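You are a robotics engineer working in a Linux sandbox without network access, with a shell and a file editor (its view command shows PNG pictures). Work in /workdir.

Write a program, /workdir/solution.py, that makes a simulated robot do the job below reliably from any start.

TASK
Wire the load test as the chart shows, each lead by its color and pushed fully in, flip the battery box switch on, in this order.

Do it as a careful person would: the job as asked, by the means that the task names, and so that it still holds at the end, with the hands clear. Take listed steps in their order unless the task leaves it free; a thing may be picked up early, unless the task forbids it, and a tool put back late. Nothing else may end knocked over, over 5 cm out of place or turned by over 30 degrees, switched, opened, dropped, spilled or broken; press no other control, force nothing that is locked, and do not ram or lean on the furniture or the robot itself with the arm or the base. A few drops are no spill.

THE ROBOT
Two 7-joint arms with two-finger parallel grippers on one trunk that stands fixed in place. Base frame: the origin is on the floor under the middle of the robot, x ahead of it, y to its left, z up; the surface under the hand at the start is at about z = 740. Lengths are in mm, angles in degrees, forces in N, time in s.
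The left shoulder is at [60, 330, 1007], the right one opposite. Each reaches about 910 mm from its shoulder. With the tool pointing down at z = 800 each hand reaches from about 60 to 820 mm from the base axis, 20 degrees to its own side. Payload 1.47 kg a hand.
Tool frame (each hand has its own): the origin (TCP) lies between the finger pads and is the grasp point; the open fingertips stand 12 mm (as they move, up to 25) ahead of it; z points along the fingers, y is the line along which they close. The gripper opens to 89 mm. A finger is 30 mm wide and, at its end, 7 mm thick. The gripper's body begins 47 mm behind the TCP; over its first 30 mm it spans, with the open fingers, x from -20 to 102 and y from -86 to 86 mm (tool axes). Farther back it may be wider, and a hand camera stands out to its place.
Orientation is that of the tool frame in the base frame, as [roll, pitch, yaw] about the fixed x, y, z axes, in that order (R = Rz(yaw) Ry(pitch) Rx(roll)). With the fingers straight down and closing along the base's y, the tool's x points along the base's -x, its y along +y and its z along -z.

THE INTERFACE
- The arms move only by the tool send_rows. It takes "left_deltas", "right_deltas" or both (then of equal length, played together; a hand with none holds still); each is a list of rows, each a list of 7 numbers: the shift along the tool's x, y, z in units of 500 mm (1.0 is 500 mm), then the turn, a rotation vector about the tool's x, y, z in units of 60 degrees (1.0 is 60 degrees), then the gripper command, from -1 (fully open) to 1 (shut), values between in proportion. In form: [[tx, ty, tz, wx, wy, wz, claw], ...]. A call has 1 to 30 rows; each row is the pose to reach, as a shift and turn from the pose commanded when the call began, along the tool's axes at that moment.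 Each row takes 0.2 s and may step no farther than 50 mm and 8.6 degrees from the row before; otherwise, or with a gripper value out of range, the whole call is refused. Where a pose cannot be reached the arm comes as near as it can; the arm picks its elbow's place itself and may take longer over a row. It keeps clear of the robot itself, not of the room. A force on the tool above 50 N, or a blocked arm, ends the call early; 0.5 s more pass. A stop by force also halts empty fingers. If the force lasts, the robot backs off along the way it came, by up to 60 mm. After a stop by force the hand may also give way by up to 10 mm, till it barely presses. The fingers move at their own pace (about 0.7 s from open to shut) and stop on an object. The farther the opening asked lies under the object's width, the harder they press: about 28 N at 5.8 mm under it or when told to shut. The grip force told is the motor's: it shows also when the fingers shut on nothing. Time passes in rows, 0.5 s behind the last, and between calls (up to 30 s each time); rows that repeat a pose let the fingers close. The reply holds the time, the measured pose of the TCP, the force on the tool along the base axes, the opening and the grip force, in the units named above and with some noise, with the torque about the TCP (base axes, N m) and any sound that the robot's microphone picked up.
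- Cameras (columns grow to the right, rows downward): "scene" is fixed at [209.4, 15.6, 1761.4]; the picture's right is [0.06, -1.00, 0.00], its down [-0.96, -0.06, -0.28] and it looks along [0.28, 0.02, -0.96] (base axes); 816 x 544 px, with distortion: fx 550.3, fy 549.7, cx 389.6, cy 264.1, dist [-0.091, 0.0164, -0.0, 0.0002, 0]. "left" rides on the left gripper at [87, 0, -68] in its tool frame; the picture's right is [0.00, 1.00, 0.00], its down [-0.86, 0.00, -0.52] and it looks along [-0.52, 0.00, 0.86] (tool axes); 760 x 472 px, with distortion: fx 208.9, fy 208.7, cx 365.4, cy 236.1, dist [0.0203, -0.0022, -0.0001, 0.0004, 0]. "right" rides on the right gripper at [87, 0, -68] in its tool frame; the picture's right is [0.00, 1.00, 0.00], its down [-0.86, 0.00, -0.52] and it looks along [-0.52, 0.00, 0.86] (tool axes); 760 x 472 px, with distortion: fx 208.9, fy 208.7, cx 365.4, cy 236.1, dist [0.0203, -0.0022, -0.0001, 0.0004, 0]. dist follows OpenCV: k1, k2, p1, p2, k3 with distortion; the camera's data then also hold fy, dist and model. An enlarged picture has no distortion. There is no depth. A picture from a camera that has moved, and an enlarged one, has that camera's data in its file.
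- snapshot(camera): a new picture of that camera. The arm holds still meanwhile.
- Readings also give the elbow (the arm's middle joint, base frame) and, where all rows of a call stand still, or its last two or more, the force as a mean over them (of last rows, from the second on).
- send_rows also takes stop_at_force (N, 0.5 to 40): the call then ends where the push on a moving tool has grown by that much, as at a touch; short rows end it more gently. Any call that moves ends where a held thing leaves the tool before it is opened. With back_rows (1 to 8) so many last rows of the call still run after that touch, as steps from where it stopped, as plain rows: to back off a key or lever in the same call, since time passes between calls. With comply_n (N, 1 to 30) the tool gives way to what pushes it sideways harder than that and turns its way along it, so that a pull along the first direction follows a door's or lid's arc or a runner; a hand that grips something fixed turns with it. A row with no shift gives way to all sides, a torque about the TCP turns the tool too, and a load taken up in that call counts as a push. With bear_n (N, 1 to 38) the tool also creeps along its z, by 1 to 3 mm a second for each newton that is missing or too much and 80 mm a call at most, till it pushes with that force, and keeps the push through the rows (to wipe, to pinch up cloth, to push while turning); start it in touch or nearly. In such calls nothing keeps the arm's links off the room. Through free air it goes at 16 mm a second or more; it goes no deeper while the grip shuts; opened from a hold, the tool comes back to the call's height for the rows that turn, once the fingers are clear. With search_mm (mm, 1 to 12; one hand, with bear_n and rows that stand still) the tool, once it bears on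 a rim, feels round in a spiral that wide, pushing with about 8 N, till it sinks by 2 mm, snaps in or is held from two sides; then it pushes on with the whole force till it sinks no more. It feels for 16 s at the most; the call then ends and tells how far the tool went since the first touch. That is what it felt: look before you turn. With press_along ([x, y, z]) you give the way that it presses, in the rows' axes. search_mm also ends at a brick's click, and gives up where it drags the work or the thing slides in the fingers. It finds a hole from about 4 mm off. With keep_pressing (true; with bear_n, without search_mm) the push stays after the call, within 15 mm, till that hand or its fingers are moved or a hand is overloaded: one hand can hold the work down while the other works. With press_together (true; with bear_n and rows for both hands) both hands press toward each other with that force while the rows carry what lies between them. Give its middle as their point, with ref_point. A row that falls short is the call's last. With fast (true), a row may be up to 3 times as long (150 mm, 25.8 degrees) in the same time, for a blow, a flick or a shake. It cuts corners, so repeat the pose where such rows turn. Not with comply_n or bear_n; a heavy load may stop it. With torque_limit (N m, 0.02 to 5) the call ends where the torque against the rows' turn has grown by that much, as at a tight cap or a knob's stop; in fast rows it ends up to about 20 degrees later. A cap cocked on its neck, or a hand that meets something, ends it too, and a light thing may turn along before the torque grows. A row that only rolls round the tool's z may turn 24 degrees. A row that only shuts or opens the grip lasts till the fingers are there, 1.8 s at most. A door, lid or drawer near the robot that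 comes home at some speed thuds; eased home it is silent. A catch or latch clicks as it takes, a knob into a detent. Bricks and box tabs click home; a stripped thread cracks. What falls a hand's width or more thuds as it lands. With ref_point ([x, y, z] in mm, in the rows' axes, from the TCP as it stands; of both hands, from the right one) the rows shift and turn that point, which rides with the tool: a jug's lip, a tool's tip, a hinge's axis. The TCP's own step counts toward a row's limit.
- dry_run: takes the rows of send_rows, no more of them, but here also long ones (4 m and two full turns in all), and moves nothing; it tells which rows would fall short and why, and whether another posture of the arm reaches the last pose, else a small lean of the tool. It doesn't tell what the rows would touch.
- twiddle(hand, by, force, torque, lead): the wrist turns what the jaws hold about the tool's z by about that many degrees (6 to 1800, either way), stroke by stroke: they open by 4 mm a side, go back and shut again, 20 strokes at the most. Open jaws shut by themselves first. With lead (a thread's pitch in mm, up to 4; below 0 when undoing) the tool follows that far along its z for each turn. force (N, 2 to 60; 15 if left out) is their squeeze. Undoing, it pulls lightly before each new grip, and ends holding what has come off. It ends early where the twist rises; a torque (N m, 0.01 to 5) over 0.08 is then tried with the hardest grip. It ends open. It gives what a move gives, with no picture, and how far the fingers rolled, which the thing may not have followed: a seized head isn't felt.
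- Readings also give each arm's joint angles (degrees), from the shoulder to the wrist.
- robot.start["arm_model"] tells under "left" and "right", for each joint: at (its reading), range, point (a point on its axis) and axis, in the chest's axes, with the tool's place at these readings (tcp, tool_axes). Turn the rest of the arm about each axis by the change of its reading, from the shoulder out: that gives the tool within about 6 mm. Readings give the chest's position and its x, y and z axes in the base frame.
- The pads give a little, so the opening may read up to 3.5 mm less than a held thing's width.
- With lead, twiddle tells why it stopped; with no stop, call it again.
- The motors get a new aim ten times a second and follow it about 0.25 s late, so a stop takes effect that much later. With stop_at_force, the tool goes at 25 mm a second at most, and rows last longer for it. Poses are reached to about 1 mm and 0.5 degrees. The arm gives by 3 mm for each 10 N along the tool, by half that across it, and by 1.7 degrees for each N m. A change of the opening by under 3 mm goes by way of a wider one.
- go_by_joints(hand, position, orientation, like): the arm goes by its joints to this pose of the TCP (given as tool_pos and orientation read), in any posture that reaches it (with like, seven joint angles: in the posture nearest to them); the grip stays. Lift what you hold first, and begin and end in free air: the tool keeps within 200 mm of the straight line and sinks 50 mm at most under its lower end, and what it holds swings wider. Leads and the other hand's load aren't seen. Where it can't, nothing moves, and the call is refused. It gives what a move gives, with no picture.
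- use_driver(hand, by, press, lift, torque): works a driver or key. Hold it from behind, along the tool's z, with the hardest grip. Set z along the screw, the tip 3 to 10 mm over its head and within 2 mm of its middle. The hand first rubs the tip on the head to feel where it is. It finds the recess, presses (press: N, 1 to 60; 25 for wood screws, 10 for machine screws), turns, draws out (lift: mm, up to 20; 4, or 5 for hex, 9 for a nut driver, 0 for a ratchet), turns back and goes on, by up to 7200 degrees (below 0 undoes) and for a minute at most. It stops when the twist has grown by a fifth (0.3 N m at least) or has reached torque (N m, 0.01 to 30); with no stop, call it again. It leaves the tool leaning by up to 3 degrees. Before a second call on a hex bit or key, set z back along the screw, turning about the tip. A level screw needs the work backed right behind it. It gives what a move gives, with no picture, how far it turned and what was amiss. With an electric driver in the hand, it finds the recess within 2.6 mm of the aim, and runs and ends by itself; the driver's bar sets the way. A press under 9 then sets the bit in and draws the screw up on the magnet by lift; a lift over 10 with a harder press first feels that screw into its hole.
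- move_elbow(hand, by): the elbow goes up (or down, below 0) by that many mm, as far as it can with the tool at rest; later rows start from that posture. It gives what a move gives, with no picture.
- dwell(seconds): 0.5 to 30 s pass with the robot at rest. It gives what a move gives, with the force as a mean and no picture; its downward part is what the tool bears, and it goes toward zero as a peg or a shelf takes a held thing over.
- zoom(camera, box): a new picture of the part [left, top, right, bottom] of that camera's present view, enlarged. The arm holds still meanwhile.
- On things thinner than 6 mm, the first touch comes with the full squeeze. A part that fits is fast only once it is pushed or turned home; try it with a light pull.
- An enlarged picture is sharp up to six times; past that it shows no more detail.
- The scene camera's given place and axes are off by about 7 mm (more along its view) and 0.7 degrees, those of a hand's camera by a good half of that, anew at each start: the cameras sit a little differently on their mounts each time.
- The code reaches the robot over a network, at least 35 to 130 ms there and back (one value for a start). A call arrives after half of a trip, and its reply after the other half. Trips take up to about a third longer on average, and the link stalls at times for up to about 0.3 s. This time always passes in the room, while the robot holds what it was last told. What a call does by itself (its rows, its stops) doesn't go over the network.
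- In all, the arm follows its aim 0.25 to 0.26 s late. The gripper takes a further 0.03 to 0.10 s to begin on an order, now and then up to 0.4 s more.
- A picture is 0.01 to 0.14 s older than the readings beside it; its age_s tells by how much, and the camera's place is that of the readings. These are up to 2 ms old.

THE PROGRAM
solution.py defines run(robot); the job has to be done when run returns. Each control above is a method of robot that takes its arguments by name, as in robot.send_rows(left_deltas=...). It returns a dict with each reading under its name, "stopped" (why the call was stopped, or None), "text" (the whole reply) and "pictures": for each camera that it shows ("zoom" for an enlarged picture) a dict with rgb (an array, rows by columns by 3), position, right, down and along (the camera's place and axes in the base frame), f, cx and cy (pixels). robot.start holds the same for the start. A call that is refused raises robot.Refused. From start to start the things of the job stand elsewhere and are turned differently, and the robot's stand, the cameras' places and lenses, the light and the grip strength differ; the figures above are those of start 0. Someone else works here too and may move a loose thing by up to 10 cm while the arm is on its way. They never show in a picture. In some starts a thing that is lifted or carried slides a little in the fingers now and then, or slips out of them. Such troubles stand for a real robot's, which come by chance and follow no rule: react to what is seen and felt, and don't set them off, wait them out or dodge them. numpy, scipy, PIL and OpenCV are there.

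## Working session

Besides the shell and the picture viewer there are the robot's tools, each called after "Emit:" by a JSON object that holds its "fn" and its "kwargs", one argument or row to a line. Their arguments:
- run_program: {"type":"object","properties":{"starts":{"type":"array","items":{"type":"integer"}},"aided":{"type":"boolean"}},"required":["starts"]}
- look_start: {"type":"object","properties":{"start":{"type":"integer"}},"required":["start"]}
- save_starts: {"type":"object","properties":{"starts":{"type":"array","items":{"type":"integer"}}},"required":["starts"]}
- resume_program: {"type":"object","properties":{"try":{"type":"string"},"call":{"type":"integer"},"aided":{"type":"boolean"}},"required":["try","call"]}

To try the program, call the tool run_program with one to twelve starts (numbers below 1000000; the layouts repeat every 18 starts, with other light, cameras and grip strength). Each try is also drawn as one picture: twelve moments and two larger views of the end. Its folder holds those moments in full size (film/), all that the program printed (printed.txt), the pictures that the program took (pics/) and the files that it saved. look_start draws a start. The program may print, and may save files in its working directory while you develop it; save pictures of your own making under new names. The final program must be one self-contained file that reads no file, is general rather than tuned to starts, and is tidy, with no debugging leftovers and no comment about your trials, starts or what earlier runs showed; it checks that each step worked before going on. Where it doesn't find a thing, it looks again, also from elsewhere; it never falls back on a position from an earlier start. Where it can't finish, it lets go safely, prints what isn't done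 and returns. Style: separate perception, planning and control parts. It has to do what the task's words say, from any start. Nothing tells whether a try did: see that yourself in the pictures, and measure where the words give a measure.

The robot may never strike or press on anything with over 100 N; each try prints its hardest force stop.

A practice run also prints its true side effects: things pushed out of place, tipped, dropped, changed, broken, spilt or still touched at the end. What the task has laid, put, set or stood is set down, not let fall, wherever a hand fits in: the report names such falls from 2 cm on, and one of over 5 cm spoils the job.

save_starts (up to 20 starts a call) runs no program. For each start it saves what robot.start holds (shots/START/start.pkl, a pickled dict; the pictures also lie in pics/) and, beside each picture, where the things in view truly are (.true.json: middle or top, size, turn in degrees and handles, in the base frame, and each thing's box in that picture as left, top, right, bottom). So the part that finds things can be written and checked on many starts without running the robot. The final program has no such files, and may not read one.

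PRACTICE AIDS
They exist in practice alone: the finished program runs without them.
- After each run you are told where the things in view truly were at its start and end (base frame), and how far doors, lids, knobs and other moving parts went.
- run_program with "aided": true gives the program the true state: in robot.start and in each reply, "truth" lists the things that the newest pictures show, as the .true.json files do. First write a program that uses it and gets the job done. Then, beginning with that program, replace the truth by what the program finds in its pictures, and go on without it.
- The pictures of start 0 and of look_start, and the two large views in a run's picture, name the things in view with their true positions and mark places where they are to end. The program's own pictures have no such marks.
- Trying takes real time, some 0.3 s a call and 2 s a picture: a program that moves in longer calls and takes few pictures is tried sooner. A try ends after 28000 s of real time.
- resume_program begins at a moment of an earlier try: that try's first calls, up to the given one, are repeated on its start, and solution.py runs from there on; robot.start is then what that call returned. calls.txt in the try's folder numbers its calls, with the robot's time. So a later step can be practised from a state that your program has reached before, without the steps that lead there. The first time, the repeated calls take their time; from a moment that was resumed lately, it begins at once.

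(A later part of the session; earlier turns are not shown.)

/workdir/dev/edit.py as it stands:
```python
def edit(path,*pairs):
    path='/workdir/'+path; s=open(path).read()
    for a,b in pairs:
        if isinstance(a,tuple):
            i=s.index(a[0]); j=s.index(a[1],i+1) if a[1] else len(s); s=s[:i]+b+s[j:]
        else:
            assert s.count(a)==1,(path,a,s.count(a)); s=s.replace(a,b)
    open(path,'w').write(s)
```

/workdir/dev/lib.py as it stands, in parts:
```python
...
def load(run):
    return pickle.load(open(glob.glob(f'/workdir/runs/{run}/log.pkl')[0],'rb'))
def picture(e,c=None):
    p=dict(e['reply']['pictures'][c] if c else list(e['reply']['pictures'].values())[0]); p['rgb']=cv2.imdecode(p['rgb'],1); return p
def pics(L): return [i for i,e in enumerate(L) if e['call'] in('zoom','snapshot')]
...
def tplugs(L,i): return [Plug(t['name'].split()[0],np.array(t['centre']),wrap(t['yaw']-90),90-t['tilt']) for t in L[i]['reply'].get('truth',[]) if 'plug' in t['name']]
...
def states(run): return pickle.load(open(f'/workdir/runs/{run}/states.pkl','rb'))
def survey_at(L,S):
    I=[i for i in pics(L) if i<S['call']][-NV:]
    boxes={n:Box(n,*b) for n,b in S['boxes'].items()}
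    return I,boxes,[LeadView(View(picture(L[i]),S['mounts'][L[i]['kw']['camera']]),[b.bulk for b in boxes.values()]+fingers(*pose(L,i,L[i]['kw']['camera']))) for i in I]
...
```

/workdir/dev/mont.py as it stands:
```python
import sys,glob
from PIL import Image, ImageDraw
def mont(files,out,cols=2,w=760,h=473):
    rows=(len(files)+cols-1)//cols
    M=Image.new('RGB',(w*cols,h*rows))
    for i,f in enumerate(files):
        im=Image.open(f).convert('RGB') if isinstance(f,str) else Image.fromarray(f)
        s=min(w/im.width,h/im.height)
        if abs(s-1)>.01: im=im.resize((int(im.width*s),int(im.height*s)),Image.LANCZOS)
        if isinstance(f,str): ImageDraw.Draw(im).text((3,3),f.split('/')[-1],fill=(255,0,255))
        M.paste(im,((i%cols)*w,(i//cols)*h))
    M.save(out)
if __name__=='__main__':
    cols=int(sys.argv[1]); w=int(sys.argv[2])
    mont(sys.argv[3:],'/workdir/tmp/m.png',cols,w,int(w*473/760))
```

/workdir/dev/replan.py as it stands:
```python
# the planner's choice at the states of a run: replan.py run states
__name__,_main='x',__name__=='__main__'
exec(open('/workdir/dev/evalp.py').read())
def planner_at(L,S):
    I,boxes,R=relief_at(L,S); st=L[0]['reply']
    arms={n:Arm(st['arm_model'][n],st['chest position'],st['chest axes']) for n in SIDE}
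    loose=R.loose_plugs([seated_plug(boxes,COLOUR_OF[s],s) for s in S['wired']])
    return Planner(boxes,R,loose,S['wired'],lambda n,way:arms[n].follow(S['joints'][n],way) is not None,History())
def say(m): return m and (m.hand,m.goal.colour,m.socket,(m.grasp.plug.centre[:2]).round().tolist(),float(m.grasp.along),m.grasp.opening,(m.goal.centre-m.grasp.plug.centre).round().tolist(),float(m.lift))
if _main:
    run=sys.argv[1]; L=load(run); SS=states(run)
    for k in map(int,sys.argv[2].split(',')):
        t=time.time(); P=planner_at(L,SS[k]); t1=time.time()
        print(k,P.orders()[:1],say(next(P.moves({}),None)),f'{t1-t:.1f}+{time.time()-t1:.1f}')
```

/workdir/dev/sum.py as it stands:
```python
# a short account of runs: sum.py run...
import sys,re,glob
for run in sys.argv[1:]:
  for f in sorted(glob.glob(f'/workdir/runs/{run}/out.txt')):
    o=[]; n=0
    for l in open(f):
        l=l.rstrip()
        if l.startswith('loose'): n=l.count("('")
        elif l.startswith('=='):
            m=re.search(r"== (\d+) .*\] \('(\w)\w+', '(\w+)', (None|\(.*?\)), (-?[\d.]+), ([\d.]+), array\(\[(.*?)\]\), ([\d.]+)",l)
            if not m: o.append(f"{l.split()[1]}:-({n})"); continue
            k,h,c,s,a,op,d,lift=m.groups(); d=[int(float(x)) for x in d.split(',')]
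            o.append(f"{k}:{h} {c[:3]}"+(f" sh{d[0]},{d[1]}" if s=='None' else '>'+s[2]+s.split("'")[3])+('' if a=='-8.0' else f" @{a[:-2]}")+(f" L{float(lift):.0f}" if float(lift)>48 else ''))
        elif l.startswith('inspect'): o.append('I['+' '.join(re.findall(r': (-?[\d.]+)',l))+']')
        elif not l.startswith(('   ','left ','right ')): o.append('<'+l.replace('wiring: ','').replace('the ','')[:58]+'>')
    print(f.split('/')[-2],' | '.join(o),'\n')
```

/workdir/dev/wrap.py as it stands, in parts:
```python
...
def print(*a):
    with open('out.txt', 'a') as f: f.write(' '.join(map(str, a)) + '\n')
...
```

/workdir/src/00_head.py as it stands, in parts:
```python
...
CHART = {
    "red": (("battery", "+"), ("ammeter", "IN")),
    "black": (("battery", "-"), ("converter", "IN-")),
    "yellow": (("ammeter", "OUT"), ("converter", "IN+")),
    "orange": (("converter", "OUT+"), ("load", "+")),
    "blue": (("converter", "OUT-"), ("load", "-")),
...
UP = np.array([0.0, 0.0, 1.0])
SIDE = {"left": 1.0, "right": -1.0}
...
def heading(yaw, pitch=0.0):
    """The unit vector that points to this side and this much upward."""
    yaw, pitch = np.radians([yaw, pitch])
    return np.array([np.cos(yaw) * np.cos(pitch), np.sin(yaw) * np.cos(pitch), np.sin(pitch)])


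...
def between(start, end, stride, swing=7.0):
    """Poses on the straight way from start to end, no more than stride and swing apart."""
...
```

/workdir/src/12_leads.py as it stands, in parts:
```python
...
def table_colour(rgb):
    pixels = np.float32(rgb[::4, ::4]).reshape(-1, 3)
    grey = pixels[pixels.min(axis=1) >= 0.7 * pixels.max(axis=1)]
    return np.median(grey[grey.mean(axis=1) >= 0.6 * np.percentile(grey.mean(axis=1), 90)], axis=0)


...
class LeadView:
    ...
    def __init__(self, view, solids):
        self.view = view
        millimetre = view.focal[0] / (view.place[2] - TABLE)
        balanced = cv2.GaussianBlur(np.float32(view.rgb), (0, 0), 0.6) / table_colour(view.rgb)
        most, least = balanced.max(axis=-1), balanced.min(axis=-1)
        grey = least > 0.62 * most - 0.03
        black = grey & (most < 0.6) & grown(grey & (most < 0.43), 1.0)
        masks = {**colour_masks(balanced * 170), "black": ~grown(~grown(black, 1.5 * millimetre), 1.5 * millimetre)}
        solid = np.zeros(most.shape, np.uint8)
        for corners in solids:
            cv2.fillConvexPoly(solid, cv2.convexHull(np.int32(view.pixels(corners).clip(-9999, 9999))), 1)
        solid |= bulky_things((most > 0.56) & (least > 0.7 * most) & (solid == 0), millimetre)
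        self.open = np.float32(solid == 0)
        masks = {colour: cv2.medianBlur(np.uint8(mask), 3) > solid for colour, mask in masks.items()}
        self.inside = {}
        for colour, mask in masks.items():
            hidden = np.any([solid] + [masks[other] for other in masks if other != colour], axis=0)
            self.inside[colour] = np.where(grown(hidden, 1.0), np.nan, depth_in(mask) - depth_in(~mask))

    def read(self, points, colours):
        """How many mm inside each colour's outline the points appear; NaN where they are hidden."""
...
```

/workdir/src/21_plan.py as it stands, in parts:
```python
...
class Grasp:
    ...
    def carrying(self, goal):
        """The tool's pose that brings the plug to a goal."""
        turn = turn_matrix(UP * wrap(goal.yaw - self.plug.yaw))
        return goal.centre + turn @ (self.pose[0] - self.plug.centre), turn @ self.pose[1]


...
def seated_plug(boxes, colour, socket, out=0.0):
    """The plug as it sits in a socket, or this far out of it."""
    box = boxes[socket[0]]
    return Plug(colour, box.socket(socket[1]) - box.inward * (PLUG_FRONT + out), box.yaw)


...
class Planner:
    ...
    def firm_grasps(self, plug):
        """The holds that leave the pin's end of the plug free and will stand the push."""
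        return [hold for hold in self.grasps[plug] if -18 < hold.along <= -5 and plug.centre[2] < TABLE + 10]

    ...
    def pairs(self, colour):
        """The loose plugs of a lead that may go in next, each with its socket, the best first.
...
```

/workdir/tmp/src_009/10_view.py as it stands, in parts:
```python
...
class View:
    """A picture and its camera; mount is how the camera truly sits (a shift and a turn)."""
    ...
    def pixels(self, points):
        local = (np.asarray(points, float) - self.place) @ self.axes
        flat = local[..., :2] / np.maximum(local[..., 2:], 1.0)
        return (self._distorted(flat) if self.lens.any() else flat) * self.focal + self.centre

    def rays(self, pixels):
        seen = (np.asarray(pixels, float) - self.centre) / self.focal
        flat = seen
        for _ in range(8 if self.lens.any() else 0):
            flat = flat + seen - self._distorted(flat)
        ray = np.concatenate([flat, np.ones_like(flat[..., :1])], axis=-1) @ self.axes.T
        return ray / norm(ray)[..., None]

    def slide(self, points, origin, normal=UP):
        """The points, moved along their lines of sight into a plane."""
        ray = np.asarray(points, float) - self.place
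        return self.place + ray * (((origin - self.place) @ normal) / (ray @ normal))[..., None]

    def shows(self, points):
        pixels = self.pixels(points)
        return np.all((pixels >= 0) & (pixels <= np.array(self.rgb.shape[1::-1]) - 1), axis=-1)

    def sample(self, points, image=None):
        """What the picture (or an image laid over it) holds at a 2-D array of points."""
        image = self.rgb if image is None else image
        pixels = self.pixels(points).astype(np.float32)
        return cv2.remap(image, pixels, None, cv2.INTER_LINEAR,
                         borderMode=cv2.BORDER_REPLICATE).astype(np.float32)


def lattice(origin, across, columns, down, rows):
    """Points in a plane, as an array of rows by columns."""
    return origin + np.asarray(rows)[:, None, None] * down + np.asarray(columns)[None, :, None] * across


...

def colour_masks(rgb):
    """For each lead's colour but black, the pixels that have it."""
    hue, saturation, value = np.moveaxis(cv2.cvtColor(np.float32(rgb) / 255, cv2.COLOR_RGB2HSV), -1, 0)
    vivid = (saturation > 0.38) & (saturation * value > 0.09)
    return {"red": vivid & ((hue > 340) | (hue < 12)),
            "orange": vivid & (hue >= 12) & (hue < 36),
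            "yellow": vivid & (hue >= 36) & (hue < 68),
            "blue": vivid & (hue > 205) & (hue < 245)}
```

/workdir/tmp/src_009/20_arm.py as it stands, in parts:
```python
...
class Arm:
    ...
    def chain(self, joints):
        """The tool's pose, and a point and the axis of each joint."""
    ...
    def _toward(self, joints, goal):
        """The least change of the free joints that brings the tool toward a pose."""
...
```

```bash
cd /workdir && python dev/sum.py 010_start62 010_start64 010_start68 | cut -c1-1500; cat > tmp/a.py <<'E'
exec(open('/workdir/dev/lib.py').read())
F=[('010_start64',k) for k in (0,1,2,3,4,5)]+[('010_start68',k) for k in (0,2,4,8,12,20)]
mont([cv2.imread(f'/workdir/runs/{r}/map{k:02d}.png')[...,::-1].copy() for r,k in F],'/workdir/tmp/m.png',3,594,280)
E
python tmp/a.py
```

```text
010_start62 0:r red sh-102,16 | 1:l bla>b- | 2:r bla>cIN- | 3:l yel sh-74,0 | 4:l red>b+ | 5:r red sh4,0 | 6:r red sh4,0 | 7:r red sh5,8 | 8:r red sh4,0 | 9:r red sh-2,0 | 10:r ora sh-30,-24 | 11:r blu>cOUT- | 12:r blu>l- | 13:l yel>aOUT @-17 | <plug didn't snap in> | I[-0.6 -0.2 6.6 -0.4 -0.4 -1.4] | 14:l yel>aOUT @-9 | <it is no longer where it was seen> | I[-0.8 -0.4 6.6 -0.8 -0.6 -0.8] | 15:l yel>aOUT @-9 | <it is no longer where it was seen> | I[-0.8 -0.6 6.4 -0.6 0.0 -0.6] | 16:l yel>aOUT @-9 | <it is no longer where it was seen> | I[0.0 0.2 6.8 -0.6 0.0 -0.8] | 17:l yel>aOUT @-9 | <it is no longer where it was seen> | I[-0.2 0.0 6.4 -0.4 -0.2 -1.2] | 18:l yel>aOUT @-9 | <it is no longer where it was seen> | I[-1.4 -1.2 6.0 -0.8 -0.6 -1.2] | 19:l yel>aOUT @-9 | <it is no longer where it was seen> | I[-0.8 -0.6 6.4 -0.4 0.2 -0.8] | 20:l yel>aOUT @-9 | <it is no longer where it was seen> | I[-1.0 -0.6 6.4 -0.2 0.0 -0.8] | 21:l yel>aOUT @-9 | <it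 is no longer where it was seen> | I[-0.2 0.0 7.0 -1.0 -0.8 -1.2] | 22:l yel>aOUT @-9 | <it is no longer where it was seen> | I[-0.4 0.0 6.4 -0.8 -0.4 -0.8] | 23:l yel>aOUT @-9 | <it is no longer where it was seen> | I[-1.2 -1.0 6.6 -0.8 -0.4 -1.0] | 24:l yel>aOUT @-9 | <it is no longer where it was seen> | I[-0.4 0.0 6.6 0.0 0.4 -0.8] | 25:l yel>aOUT @-9 | <it is no longer where it was seen> | I[-0.4 -0.2 6.4 -0.8 -0.4 -1.2] | 26:l yel>aOUT @-9 | <it is no longer where it was seen> | I[-0.6 -0.2 6.6 -1.0 -0.4 -1.0] | 27:l yel>aOUT

010_start64 0:l red sh-47,-16 | 1:l yel sh-113,24 | 2:l bla>b- | 3:l bla>cIN- | 4:l red>b+ @-5 | <left hand was stopped: stopped in row 11 (left hand): forc> | I[-0.8 -0.6] | 5:r blu sh-37,8 | 6:r ora>cOUT+ | 7:r ora>l+ | 8:r blu>l- | 9:l blu>cOUT- | 10:l red sh-69,40 | 11:l red sh-70,0 @-179 | 12:l red>b+ @-14 | 13:l yel sh12,16 @16 | 14:r red sh29,-8 | 15:r red sh5,0 | 16:r red sh8,8 | 17:l yel>aOUT | 18:l yel sh-115,-48 @-51 | 19:l yel>cIN+ | 20:r red sh8,8 | 21:r red sh1,0 | 22:r red sh3,0 | 23:r red sh5,8 | 24:r red sh8,0 | 25:r red sh10,8 @-14 | 26:r red sh12,0 | 27:r red sh3,8 | 28:l red>aIN | I[-0.8 -1.0 -0.8 -0.8 -0.4 -0.4 -0.4 -0.8 -0.2 -0.6] | <Done: all ten plugs are in, and switch is on.> | <real 2594 cpu 141> 

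010_start68 0:-(8) | 1:l red sh-60,-16 | 2:-(8) | I[] | 3:l bla>b- | 4:-(8) | I[-0.4] | 5:l yel sh-98,-104 @-139 | 6:l bla>cIN- | 7:l red>b+ | 8:-(5) | I[-1.2 -1.2 -1.2] | 9:l yel sh-32,-32 @-23 | <left hand was stopped: stopped in row 2 (left hand): force> | I[-0.2 -0.2 -0.8] | 10:l yel sh-33,-40 @-23 | 11:r red sh-9,8 | 12:-(6) | I[-0.6 -0.6 -1.0] | 13:r red sh5,0 | 14:-(6) | I[-0.6 -0.6 -0.8] | 15:r red sh-13,8 | 16:r red sh-2,8 | 17:r red sh1,8 | 18:r ora sh-36,-16 | 19:r ora sh-49,-40 @-43 | 20:-(5) | I[-0.4 -0.6 -1.2] | 21:r blu>l- | 22:-(5) | I[-0.8 -0.6 -0.8 -0.6] | 23:r blu>cOUT- | 24:-(3) | I[-0.2 -0.2 -1.0 -0.6 -0.6] | 25:r ora>cOUT+ | 26:r ora>l+ | 27:l yel>aOUT | <plug didn't snap in> | I[-0.2 -0.2 3.0 -1.0 0.0 -0.4 -1.0 -1.2] | 28:l yel>aOUT @-9 | <it is no longer where it was seen> | I[-0.8 -0.8 2.8 -0.6 0.0 -0.2 -0.4 -0.6] | 29:l yel>aOUT @-9 | <it is no longer where it was seen> | I[-0.6 -0.6 3.2 -1.4 -0.2 -0.6 -0.6 -0.8] | 30:l yel>aOUT @-9 | <it is no longer where it was seen> | I[0.0 -0.2 2.8 -1.0 0.2 -0.2 -0.4 -0.6] | 31:-(1) | 32:l yel>aOUT @-9 | <it is no longer where it was seen> | I[-0.4 -0.4 3.2 -1.0 -0.4 -0.8 -0.6 -0.8] | 33:l yel>aOUT @-9 | <it is no longer where it was seen> | I[-0.4 -0.4 3.6 -1.0 -0.4 -0.6 -0.4 -0.6] | 34:l yel>aOUT @-9 | <it is no longer where it was seen> | I[-0.2 -0.2 2.8 -1.8 -0.4 -0.6 -0.4 -0.6] | 35:l yel>aOUT @-9 | <it is no longer where it was seen> | I[-0.4 -0.4 3.0 -0.8 0.0 -0.2 -0.8 -1.0] | 36:l yel>aOUT @-9 | <it is n
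```

View /workdir/tmp/m.png

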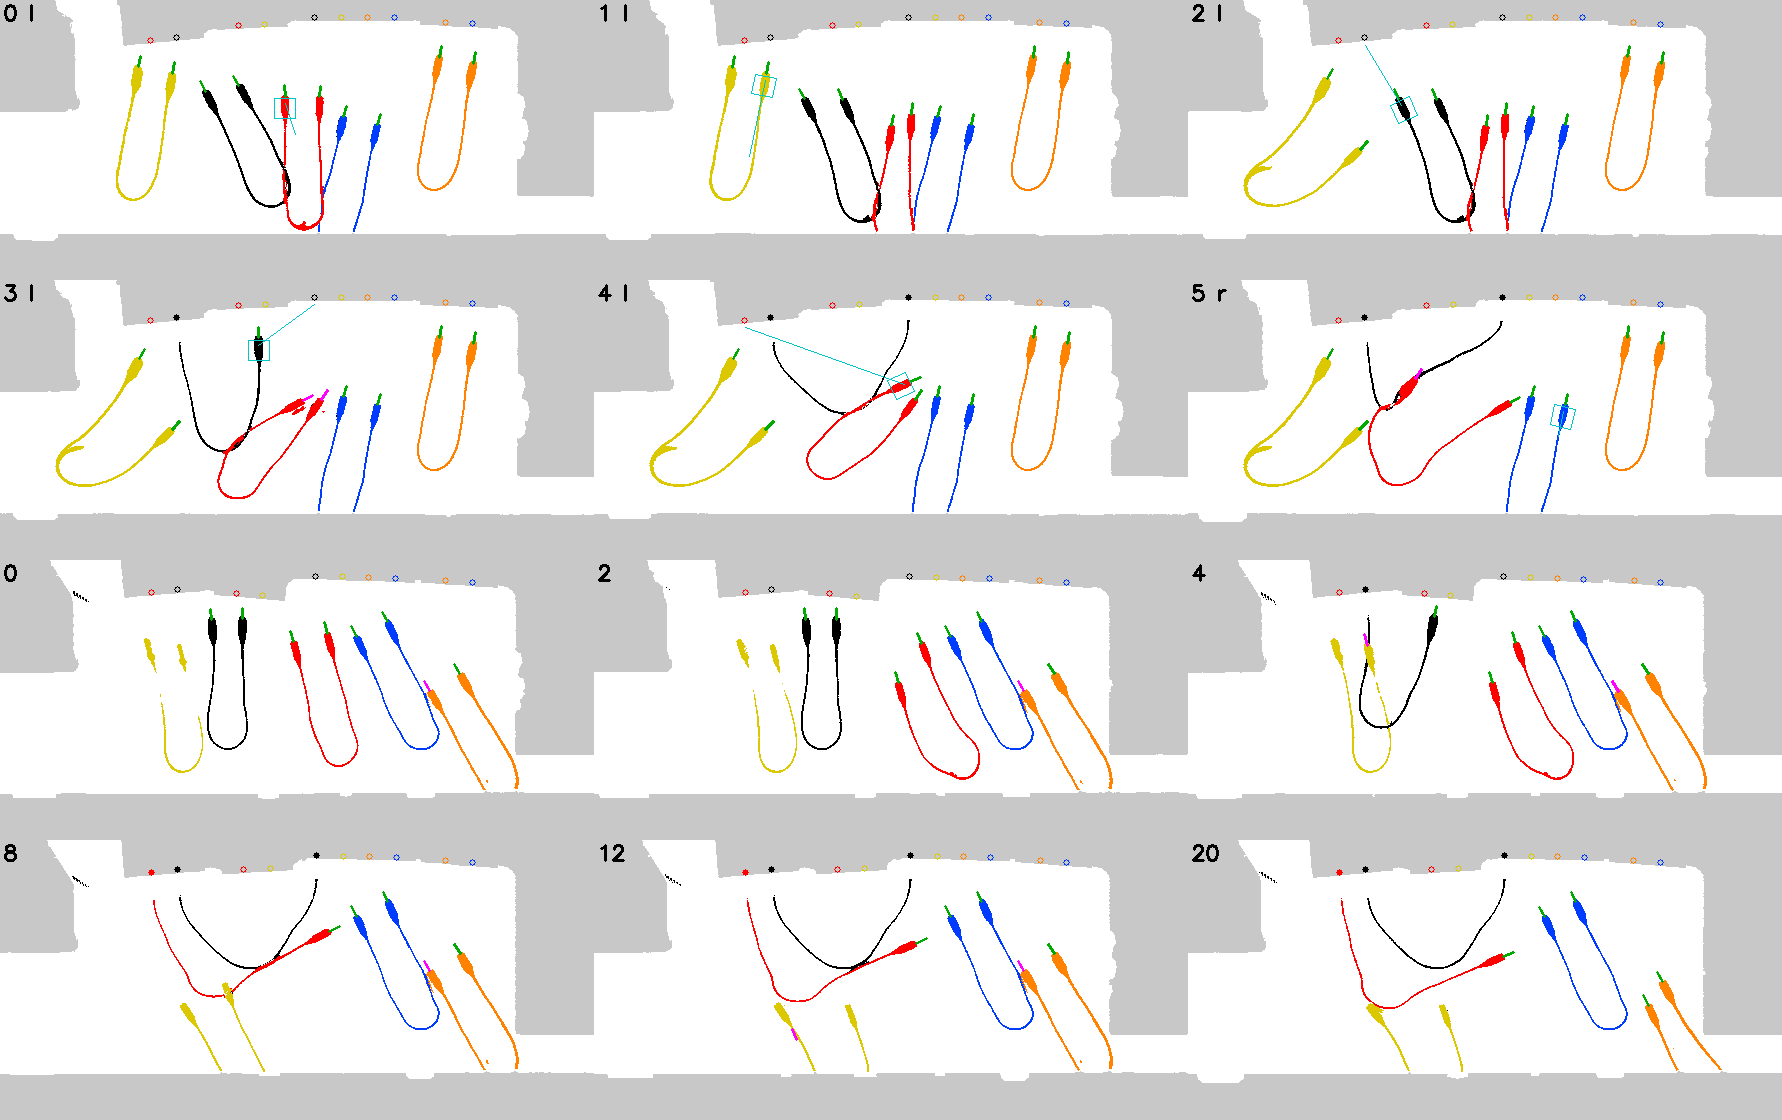

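```bash
cd /workdir && ls -la tmp/m.png
```

```text
-rw-r--r-- 1 agent agent 50185 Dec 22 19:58 tmp/m.png
```

```bash
cd /workdir && cat > tmp/a.py <<'E'
exec(open('/workdir/dev/lib.py').read())
run='010_start68'; L=load(run); S=states(run)[0]
I,boxes,V=survey_at(L,S)
T=[p for p in tplugs(L,I[0]) if p.colour=='yellow']
ims=[]
for i,v in zip(I,V):
    c=v.view.pixels(T[0].centre); print(i,c,table_colour(v.view.rgb),v.view.rgb.shape)
    if not v.view.shows(T[0].centre): continue
    x,y=np.int32(c); im=np.pad(v.view.rgb,((100,100),(100,100),(0,0)))[y+50:y+190,x+20:x+180]
    ims.append(cv2.resize(im,None,fx=3,fy=3,interpolation=cv2.INTER_NEAREST))
    m=np.pad(np.uint8(v.inside['yellow']>0)*255,100)[y+50:y+190,x+20:x+180]
    ims.append(cv2.resize(np.dstack([m]*3),None,fx=3,fy=3,interpolation=cv2.INTER_NEAREST))
    print(v.view.rgb[y,x-10:x+11].T)
mont(ims,'/workdir/tmp/m.png',4,480,420)
E
python tmp/a.py
```

```text
31 [317.61 339.61] [231. 236. 229.] (473, 760, 3)
[[227 224 229 237 248 254 254 255 255 255 255 255 255 246 217 178 161 164 185 200 209]
 [232 228 231 237 247 254 254 255 255 255 255 253 243 225 193 159 152 163 187 204 213]
 [222 215 205 183 163 156 160 172 178 171 153 131 107  90  82  88 119 149 179 196 205]]
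33 [545.88 340.44] [255. 255. 255.] (473, 760, 3)
[[253 239 219 193 179 208 249 255 255 255 255 255 255 255 255 253 250 255 255 255 255]
 [255 242 221 192 170 192 235 253 254 255 255 255 255 255 255 254 251 255 255 255 255]
 [247 231 210 174 126 102 103 110 128 152 173 186 191 183 168 157 165 203 239 251 255]]
35 [457.21 325.18] [241. 247. 240.] (473, 760, 3)
[[170 161 162 187 230 253 255 255 255 255 255 255 255 255 252 236 202 190 195 199 206]
 [173 159 151 164 200 229 245 253 255 255 255 255 253 246 234 215 187 185 194 200 208]
 [165 148 119  88  77  78  90 110 130 144 149 135 113  94  89 105 126 160 184 192 199]]
38 [928.44 338.63] [214. 221. 219.] (473, 760, 3)
40 [696.84 340.29] [189.  195.  192.5] (473, 760, 3)
[[152 127  94  83 110 142 163 187 208 217 220 221 219 220 221 221 220 219 211 195 185]
 [158 132  96  78  98 121 139 161 184 198 208 215 218 222 224 223 222 220 212 198 190]
 [151 124  86  58  54  48  38  41  55  68  81  95 106 117 123 123 119 121 137 155 173]]
42 [857.34 324.23] [196. 202. 201.] (473, 760, 3)
```

View /workdir/tmp/m.png

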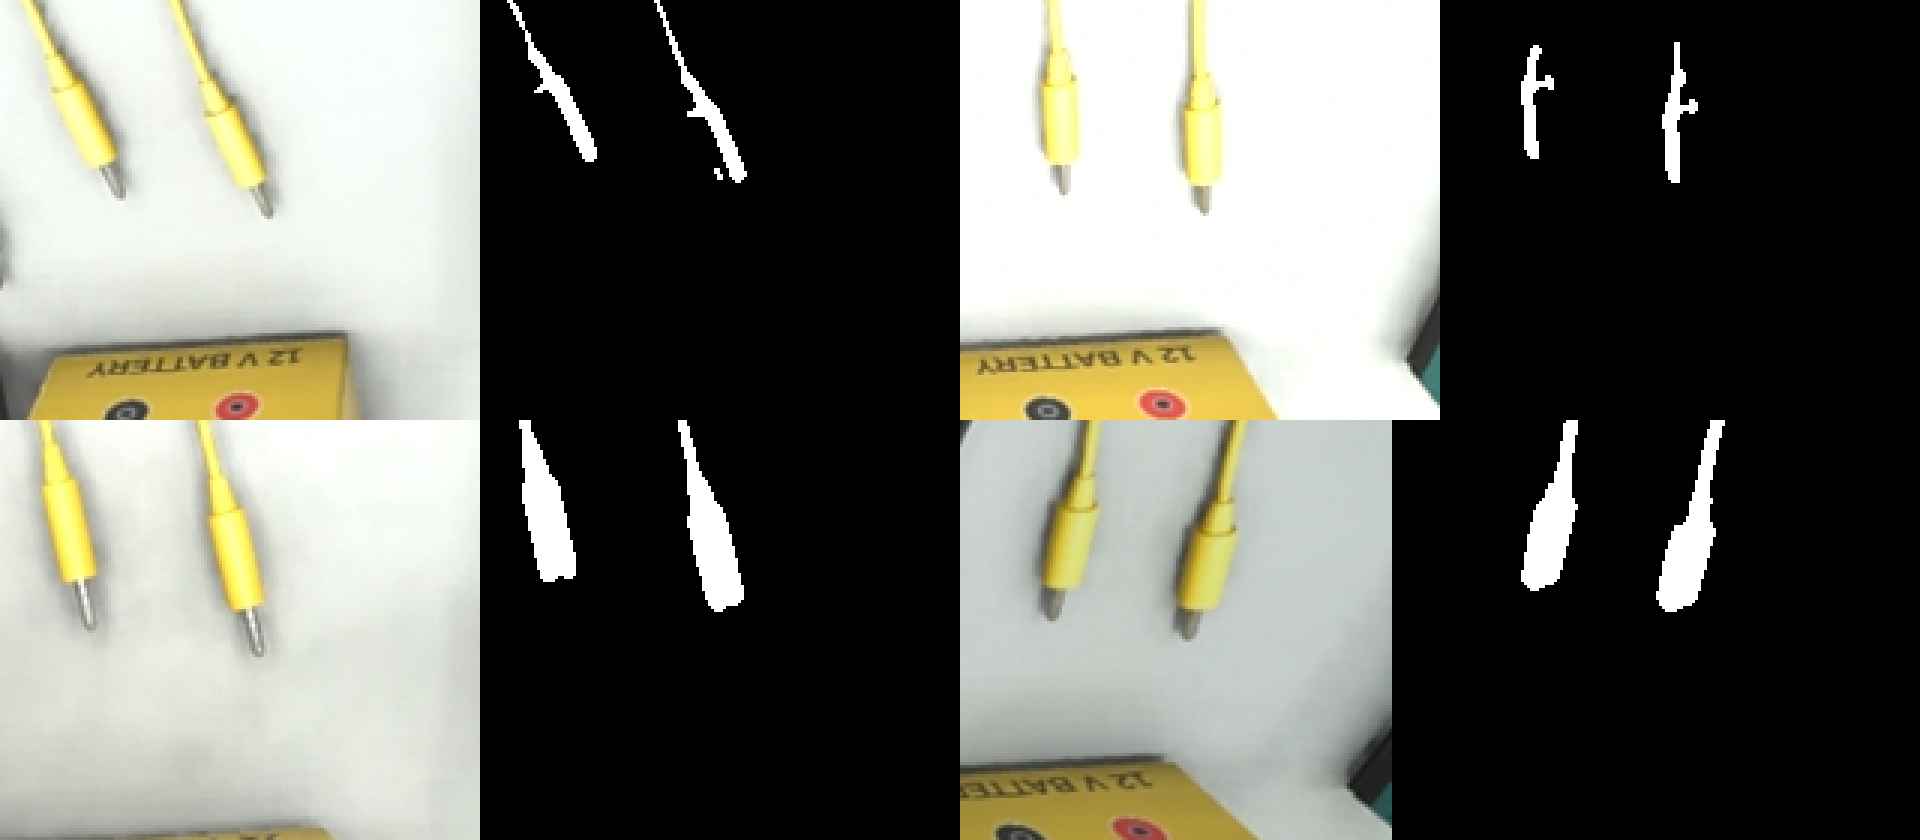

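```bash
cd /workdir && cat > tmp/a.py <<'E'
exec(open('/workdir/dev/lib.py').read())
D=[]
for d in sorted(glob.glob('/workdir/runs/010*')+glob.glob('/workdir/runs/008*')+glob.glob('/workdir/runs/007*')):
    run=d.split('/')[-1]
    try: L=load(run); S=states(run)[0]
    except Exception as e: print(run,e); continue
    tb={'left':[],'right':[]}
    for i in [i for i in pics(L) if i>25][:70]:
        if 'camera' not in L[i]['kw']: continue
        v=View(picture(L[i]),S['mounts'][L[i]['kw']['camera']])
        try: tc=table_colour(v.rgb)
        except Exception: continue
        if v.place[2]>1000: tb[L[i]['kw']['camera']].append(tc.max())
        for p in tplugs(L,i):
            if p.centre[2]>750 or v.place[2]<850: continue
            P=lattice(p.centre+UP*0,p.axis,np.arange(-12,8,4.),heading(p.yaw+90),np.arange(-3,3.1,1.5))
            if not v.shows(P).all(): continue
            D.append((run,i,p.colour,tc,v.sample(P).reshape(-1,3),v.place[2]))
    print(run,{k:(min(x),np.median(x),max(x)) for k,x in tb.items()})
pickle.dump(D,open('/workdir/tmp/col.pkl','wb'))
E
python tmp/a.py 2>&1 | sed 's/np.float32//g'; python -c "import matplotlib; print(matplotlib.__version__)"
```

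```text
007_start1 [Errno 2] No such file or directory: '/workdir/runs/007_start1/states.pkl'
007_start13 [Errno 2] No such file or directory: '/workdir/runs/007_start13/states.pkl'
007_start16 [Errno 2] No such file or directory: '/workdir/runs/007_start16/states.pkl'
007_start18 [Errno 2] No such file or directory: '/workdir/runs/007_start18/states.pkl'
008_start18 [Errno 2] No such file or directory: '/workdir/runs/008_start18/states.pkl'
008_start21 [Errno 2] No such file or directory: '/workdir/runs/008_start21/states.pkl'
008_start27 [Errno 2] No such file or directory: '/workdir/runs/008_start27/states.pkl'
008_start31 [Errno 2] No such file or directory: '/workdir/runs/008_start31/states.pkl'
010_start54 {'left': ((180.0), (199.0), (219.0)), 'right': ((191.0), (201.0), (219.0))}
010_start57 {'left': ((154.0), (173.0), (190.0)), 'right': ((179.0), (191.0), (210.0))}
010_start59 {'left': ((170.0), (184.0), (204.0)), 'right': ((177.0), (201.0), (216.0))}
010_start62 {'left': ((198.0), (218.0), (245.0)), 'right': ((189.0), (205.0), (224.0))}
010_start64 {'left': ((186.0), (209.0), (228.0)), 'right': ((174.0), (205.0), (220.0))}
010_start67 {'left': ((179.0), (191.5), (211.0)), 'right': ((138.0), (165.0), (181.0))}
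010_start68 {'left': ((219.0), (249.0), (255.0)), 'right': ((195.0), (221.0), (246.0))}
010_start71 {'left': ((150.0), (159.0), (172.0)), 'right': ((166.0), (191.0), (209.0))}Traceback (most recent call last):
  File "<string>", line 1, in <module>
    import matplotlib; print(matplotlib.__version__)
    ^^^^^^^^^^^^^^^^^
ModuleNotFoundError: No module named 'matplotlib'
```

```bash
cd /workdir && cat > tmp/a.py <<'E'
exec(open('/workdir/dev/lib.py').read())
D=pickle.load(open('/workdir/tmp/col.pkl','rb'))
for c in CHART:
    for lo,hi in ((0,170),(170,200),(200,220),(220,240),(240,254),(254,256)):
        X=[d[4]/d[3]*170 for d in D if d[2]==c and lo<=d[3].max()<hi]
        if not X: continue
        X=np.concatenate(X); h,s,v=cv2.cvtColor(np.float32(X[None])/255,cv2.COLOR_RGB2HSV)[0].T
        h=np.where(h>300,h-360,h); q=[5,25,50,75,95]
        print(c[:3],lo,len(X),'h',np.percentile(h,q).round(),'s',np.percentile(s,q),'v',np.percentile(v*1.5,q))
import json
B=[]
for d in sorted(glob.glob('/workdir/shots/*/start.pkl')):
    s=pickle.load(open(d,'rb')); B+=[table_colour(np.asarray(s['pictures'][c]['rgb'])[:280,140:590]) for c in ('left','right')]
B=np.array(B); print(np.sort(B.max(1))); print(np.sort(B.min(1)/B.max(1)))
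E
python tmp/a.py
```

```text
red 0 1950 h [0. 1. 1. 2. 2.] s [0.58 0.63 0.68 0.73 0.75] v [0.9  1.05 1.17 1.24 1.32]
red 170 7950 h [0. 1. 1. 1. 2.] s [0.57 0.62 0.67 0.71 0.73] v [0.91 1.07 1.18 1.24 1.3 ]
red 200 5150 h [0. 1. 1. 1. 2.] s [0.53 0.6  0.65 0.7  0.73] v [0.91 1.08 1.16 1.22 1.27]
red 220 1350 h [0. 1. 1. 2. 2.] s [0.49 0.56 0.63 0.7  0.72] v [0.85 1.02 1.1  1.13 1.17]
red 240 700 h [1. 1. 2. 2. 2.] s [0.43 0.54 0.65 0.69 0.72] v [0.73 0.94 1.03 1.06 1.09]
red 254 500 h [1. 2. 3. 3. 4.] s [0.42 0.53 0.66 0.7  0.72] v [0.73 0.91 0.98 1.   1.02]
bla 0 825 h [-50. -26.  31. 278. 296.] s [0.01 0.03 0.04 0.04 0.08] v [0.2  0.26 0.32 0.41 0.48]
bla 170 3800 h [-56. -34. 249. 281. 295.] s [0.02 0.03 0.03 0.04 0.06] v [0.21 0.28 0.37 0.47 0.57]
bla 200 2325 h [-55. -33. 244. 281. 295.] s [0.01 0.02 0.03 0.04 0.06] v [0.22 0.28 0.37 0.47 0.56]
bla 220 525 h [-53. -35.  -4. 270. 296.] s [0.01 0.02 0.03 0.03 0.05] v [0.21 0.26 0.34 0.45 0.58]
bla 240 475 h [-55. -33.  -4.  34. 293.] s [0.02 0.02 0.03 0.04 0.06] v [0.21 0.26 0.36 0.45 0.52]
bla 254 325 h [-54.  -2.  30.  46.  82.] s [0.01 0.02 0.03 0.03 0.07] v [0.21 0.27 0.36 0.44 0.51]
yel 0 2075 h [46. 46. 47. 47. 48.] s [0.64 0.68 0.72 0.76 0.8 ] v [1.17 1.3  1.37 1.41 1.48]
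yel 170 5800 h [46. 47. 48. 48. 52.] s [0.59 0.65 0.71 0.76 0.79] v [1.14 1.25 1.31 1.35 1.4 ]
yel 200 3975 h [46. 48. 50. 53. 57.] s [0.49 0.59 0.66 0.72 0.77] v [1.08 1.18 1.21 1.26 1.29]
yel 220 925 h [48. 54. 56. 57. 59.] s [0.39 0.53 0.59 0.65 0.73] v [1.05 1.11 1.13 1.15 1.19]
yel 240 625 h [49. 55. 57. 57. 58.] s [0.29 0.4  0.51 0.59 0.7 ] v [1.   1.04 1.05 1.07 1.09]
yel 254 500 h [50. 57. 59. 60. 60.] s [0.25 0.36 0.45 0.55 0.67] v [0.8  1.   1.   1.01 1.02]
ora 0 875 h [22. 23. 24. 25. 26.] s [0.66 0.7  0.74 0.79 0.82] v [1.   1.24 1.32 1.36 1.39]
ora 170 4800 h [22. 23. 24. 25. 26.] s [0.59 0.67 0.72 0.78 0.81] v [0.97 1.18 1.28 1.33 1.38]
ora 200 4725 h [23. 24. 25. 26. 28.] s [0.56 0.64 0.7  0.76 0.79] v [0.98 1.17 1.22 1.27 1.31]
ora 220 1250 h [23. 26. 27. 29. 31.] s [0.43 0.55 0.63 0.72 0.79] v [0.93 1.11 1.12 1.14 1.18]
ora 240 350 h [23. 26. 28. 30. 32.] s [0.49 0.58 0.65 0.75 0.79] v [0.75 1.03 1.06 1.07 1.09]
ora 254 100 h [23. 25. 29. 32. 41.] s [0.48 0.59 0.71 0.77 0.79] v [0.8  0.95 1.   1.02 1.02]
blu 0 1775 h [220. 221. 222. 222. 223.] s [0.54 0.59 0.64 0.68 0.7 ] v [0.77 0.95 1.07 1.16 1.22]
blu 170 7275 h [220. 221. 222. 222. 224.] s [0.5  0.57 0.62 0.66 0.69] v [0.75 0.95 1.07 1.15 1.23]
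blu 200 5775 h [220. 221. 221. 222. 223.] s [0.5  0.56 0.62 0.66 0.68] v [0.8  0.99 1.09 1.16 1.22]
blu 220 1425 h [218. 220. 221. 221. 222.] s [0.5  0.57 0.63 0.67 0.68] v [0.72 0.9  1.03 1.1  1.15]
blu 240 525 h [217. 220. 220. 221. 221.] s [0.43 0.53 0.62 0.67 0.68] v [0.71 0.86 0.98 1.05 1.07]
blu 254 350 h [210. 217. 219. 220. 220.] s [0.39 0.51 0.63 0.66 0.68] v [0.73 0.87 0.97 1.   1.03]
[119. 123. 132. 141. 145. 148. 148. 148. 152. 155. 155. 156. 156. 157. 157. 158. 159. 161. 161. 164. 166. 166. 166. 170. 170. 170. 171. 171. 172. 173. 173. 174. 174. 176. 176. 177. 177. 178. 178.
 179. 181. 182. 183. 184. 185. 189. 191. 193. 196. 198. 206. 207. 210. 210. 210. 217.]
[0.85 0.88 0.89 0.9  0.91 0.91 0.91 0.92 0.93 0.93 0.93 0.93 0.93 0.93 0.94 0.94 0.94 0.94 0.95 0.95 0.95 0.95 0.95 0.95 0.95 0.95 0.95 0.96 0.96 0.96 0.96 0.96 0.96 0.96 0.96 0.97 0.98 0.98 0.98
 0.98 0.98 0.98 0.98 0.98 0.98 0.98 0.98 0.98 0.98 0.98 0.98 0.99 0.99 0.99 0.99 0.99]
```

```bash
cd /workdir && cat > tmp/e.py <<'E'
exec(open('/workdir/dev/edit.py').read())
edit('src/10_view.py',(("    def rays(self, pixels):","    def slide("),""),
(("def colour_masks(rgb):",None),'''def colour_masks(rgb, white=170.0):
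    """For each lead's colour but black, the pixels that have it; glare pales colours and yellows orange."""
    glare = np.clip((np.float32(rgb).max(axis=-1) - 235) / 18, 0, 1)
    hue, saturation, value = np.moveaxis(cv2.cvtColor(np.float32(rgb / white / 1.5), cv2.COLOR_RGB2HSV), -1, 0)
    vivid = (saturation > 0.38 - 0.21 * glare) & (saturation * value > 0.09)
    amber = 36 + 40 * glare * (0.72 - saturation).clip(0)
    return {"red": vivid & ((hue > 340) | (hue < 12)),
            "orange": vivid & (hue >= 12) & (hue < amber),
            "yellow": vivid & (hue >= amber) & (hue < 68),
            "blue": vivid & (hue > 205 - 15 * glare) & (hue < 245)}


'''))
edit('src/12_leads.py',('''        balanced = cv2.GaussianBlur(np.float32(view.rgb), (0, 0), 0.6) / table_colour(view.rgb)
        most, least = balanced.max(axis=-1), balanced.min(axis=-1)
''','''        rgb, white = cv2.GaussianBlur(np.float32(view.rgb), (0, 0), 0.6), table_colour(view.rgb)
        most, least = (rgb / white).max(axis=-1), (rgb / white).min(axis=-1)
'''),('colour_masks(balanced * 170)','colour_masks(rgb, white)'))
E
python tmp/e.py; python dev/evalp.py 010_start68 0,4,8,12,20
cat > tmp/a.py <<'E'
__name__='y'
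exec(open('/workdir/dev/replan.py').read())
run='010_start68'; L=load(run); S=states(run)[12]; P=planner_at(L,S); st=L[0]['reply']
arms={n:Arm(st['arm_model'][n],st['chest position'],st['chest axes']) for n in SIDE}
print(arms['left'].limits.tolist(), S['joints'])
p=[p for p in P.loose if p.colour=='red'][0]; print(p, P.pairs('red'))
g=P.firm_grasps(p)[0]; goal=seated_plug(P.boxes,'red',('ammeter','IN')); print(goal)
taking, leaving = g.pose, g.carrying(goal)
way = [(taking[0] + UP * 120, taking[1]), taking, (leaving[0] + 12 * goal.axis, leaving[1])]
for n in SIDE:
    j=S['joints'][n]; A=arms[n]
    for w in way:
        for pose_ in between(A.chain(j)[0], w, 40.0, 10.0) + [w] * 3: j,miss=A._toward(j,pose_)
        print(n,j,miss)
E
python tmp/a.py
```

```text
0 red0.97 red0.96 bla0.92 bla0.86 yel0.97 yel0.96 ora0.96 ora0.96 blu0.97 blu0.96   2.6+1.8s
4 red0.97 red0.96 bla0.88 yel1.00 yel0.99 ora0.96 ora0.96 blu0.97 blu0.94   2.6+1.9s
8 red0.95 yel0.97 yel0.96 ora0.95 ora0.94 blu0.95 blu0.94   2.5+1.5s
12 red0.81 yel0.98 yel0.94 ora0.97 ora0.96 blu0.97 blu0.96   2.9+1.5s
20 red0.91 yel0.99 yel0.94 ora0.99 ora0.98 blu0.99 blu0.96   2.5+1.6s
[[-175.0, 175.0], [-116.0, 118.0], [-175.0, 175.0], [-3.0, 181.0], [-175.0, 175.0], [-95.0, 178.0], [-175.0, 175.0]] {'left': array([ -78.7,   56.3,  105.3,  100.8,  -53.9,   96.3, -151.2]), 'right': array([ -80.5,   44.6,  100.4,  102. ,  -43.5,   88.5, -154.8])}
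Plug(colour='red', centre=array([576.57,  -3.4 , 745.5 ]), yaw=np.float64(-66.64905634685186), pitch=0.0) [(Plug(colour='red', centre=array([576.57,  -3.4 , 745.5 ]), yaw=np.float64(-66.64905634685186), pitch=0.0), ('ammeter', 'IN'))]
Plug(colour='red', centre=array([679.65, 104.14, 782.  ]), yaw=np.float64(3.478530251243429), pitch=0.0)
left [ -21.75   97.65  113.01   93.21  -97.52  105.37 -173.  ] 34.08413378621131
left [ -25.68   82.31   82.87   97.07  -84.88   74.01 -173.  ] 13.997277112102822
left [ -24.05   77.35   80.95   80.39  -82.83   79.24 -120.95] 0.00020762115803763776
right [ -1.13  46.55  55.2   81.66 -45.64  76.54 -53.92] 0.0008870706047783304
right [  0.87  55.7   48.93  85.88 -53.    65.03 -48.94] 0.00031894502451892135
right [  29.53   82.41   51.6    18.13  -56.46   79.57 -139.21] 4.839741219214786
```

```bash
cd /workdir && cat > tmp/a.py <<'E'
exec(open('/workdir/dev/lib.py').read())
R={}
for d in sorted(glob.glob('/workdir/shots/*/start.pkl')):
    s=pickle.load(open(d,'rb'))
    for n in SIDE: R.setdefault(str(s['arm_model'][n]['range']),[]).append(d.split('/')[-2]+n[0])
for k,v in R.items(): print(k,len(v))
for d in sorted(glob.glob('/workdir/runs/0*/log.pkl')):
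    L=pickle.load(open(d,'rb'))
    try:
        J={n:np.array([e['reply'][n+'_joint angles'] for e in L if n+'_joint angles' in e['reply']]) for n in SIDE}
        print(d.split('/')[-2],[(J[n][:,6].min(),J[n][:,6].max()) for n in SIDE], L[0]['reply']['arm_model']['left']['range'][6])
    except Exception as e: pass
m=s['arm_model']['left']; print(m)
E
python tmp/a.py | sed 's/np.float64//g'
```

```text
[[-175.0, 175.0], [-116.0, 118.0], [-175.0, 175.0], [-3.0, 181.0], [-175.0, 175.0], [-95.0, 178.0], [-175.0, 175.0]] 56
005_start16 [((-155.7), (-63.9)), ((-164.0), (-66.7))] [-175.0, 175.0]
005_start3 [((-144.4), (-125.5)), ((-151.1), (-125.9))] [-175.0, 175.0]
005_start8 [((-157.9), (-74.6)), ((-164.4), (-68.1))] [-175.0, 175.0]
006_start9 [((-171.2), (-100.7)), ((-139.7), (-139.7))] [-175.0, 175.0]
007_start1 [((-150.7), (-80.2)), ((-167.4), (-65.4))] [-175.0, 175.0]
007_start13 [((-158.7), (-72.8)), ((-175.5), (-78.2))] [-175.0, 175.0]
007_start16 [((-155.5), (15.8)), ((-159.9), (-87.1))] [-175.0, 175.0]
007_start18 [((-175.4), (-54.3)), ((-177.1), (-61.6))] [-175.0, 175.0]
008_start18 [((-146.2), (-74.6)), ((-146.1), (-79.9))] [-175.0, 175.0]
008_start21 [((-152.8), (-72.1)), ((-140.8), (-80.3))] [-175.0, 175.0]
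008_start27 [((-139.6), (-93.9)), ((-150.1), (-125.5))] [-175.0, 175.0]
008_start31 [((-158.4), (-79.7)), ((-141.3), (-74.1))] [-175.0, 175.0]
009_start18 [((-175.8), (-48.4)), ((-176.5), (-81.6))] [-175.0, 175.0]
010_start54 [((-176.4), (-52.2)), ((-176.4), (-74.9))] [-175.0, 175.0]
010_start57 [((-160.3), (-72.8)), ((-175.4), (-46.8))] [-175.0, 175.0]
010_start59 [((-176.5), (156.2)), ((-172.2), (-75.8))] [-175.0, 175.0]
010_start62 [((-175.6), (-83.4)), ((-175.6), (-47.9))] [-175.0, 175.0]
010_start64 [((-175.4), (-63.8)), ((-172.4), (-23.1))] [-175.0, 175.0]
010_start67 [((-175.4), (-80.1)), ((-175.5), (-77.8))] [-175.0, 175.0]
010_start68 [((-175.7), (-72.3)), ((-175.5), (-46.4))] [-175.0, 175.0]
010_start71 [((-175.6), (-58.2)), ((-176.0), (-45.2))] [-175.0, 175.0]
{'at': [66.14, -38.03, -26.18, 120.12, -15.83, 94.75, -136.37], 'range': [[-175.0, 175.0], [-116.0, 118.0], [-175.0, 175.0], [-3.0, 181.0], [-175.0, 175.0], [-95.0, 178.0], [-175.0, 175.0]], 'point': [[60.0, 330.0, 0.0], [60.0, 330.0, 0.0], [-13.0, 495.1, 230.8], [23.2, 470.5, 259.8], [280.4, 254.6, 362.5], [280.4, 254.6, 362.5], [335.4, 202.2, 265.5]], 'axis': [[0.0, 0.0, -1.0], [0.9146, 0.4045, 0.0], [0.2492, -0.5634, -0.7877], [0.6801, 0.6809, -0.2718], [-0.7214, 0.6875, -0.0828], [0.6899, 0.7239, 0.0001], [0.0, -0.0001, 1.0]], 'slides': [False, False, False, False, False, False, False], 'tcp': [335.4, 202.2, 115.7], 'tool_axes': [[-1.0, -0.0001, 0.0], [-0.0001, 1.0, 0.0001], [0.0, 0.0001, -1.0]]}
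```

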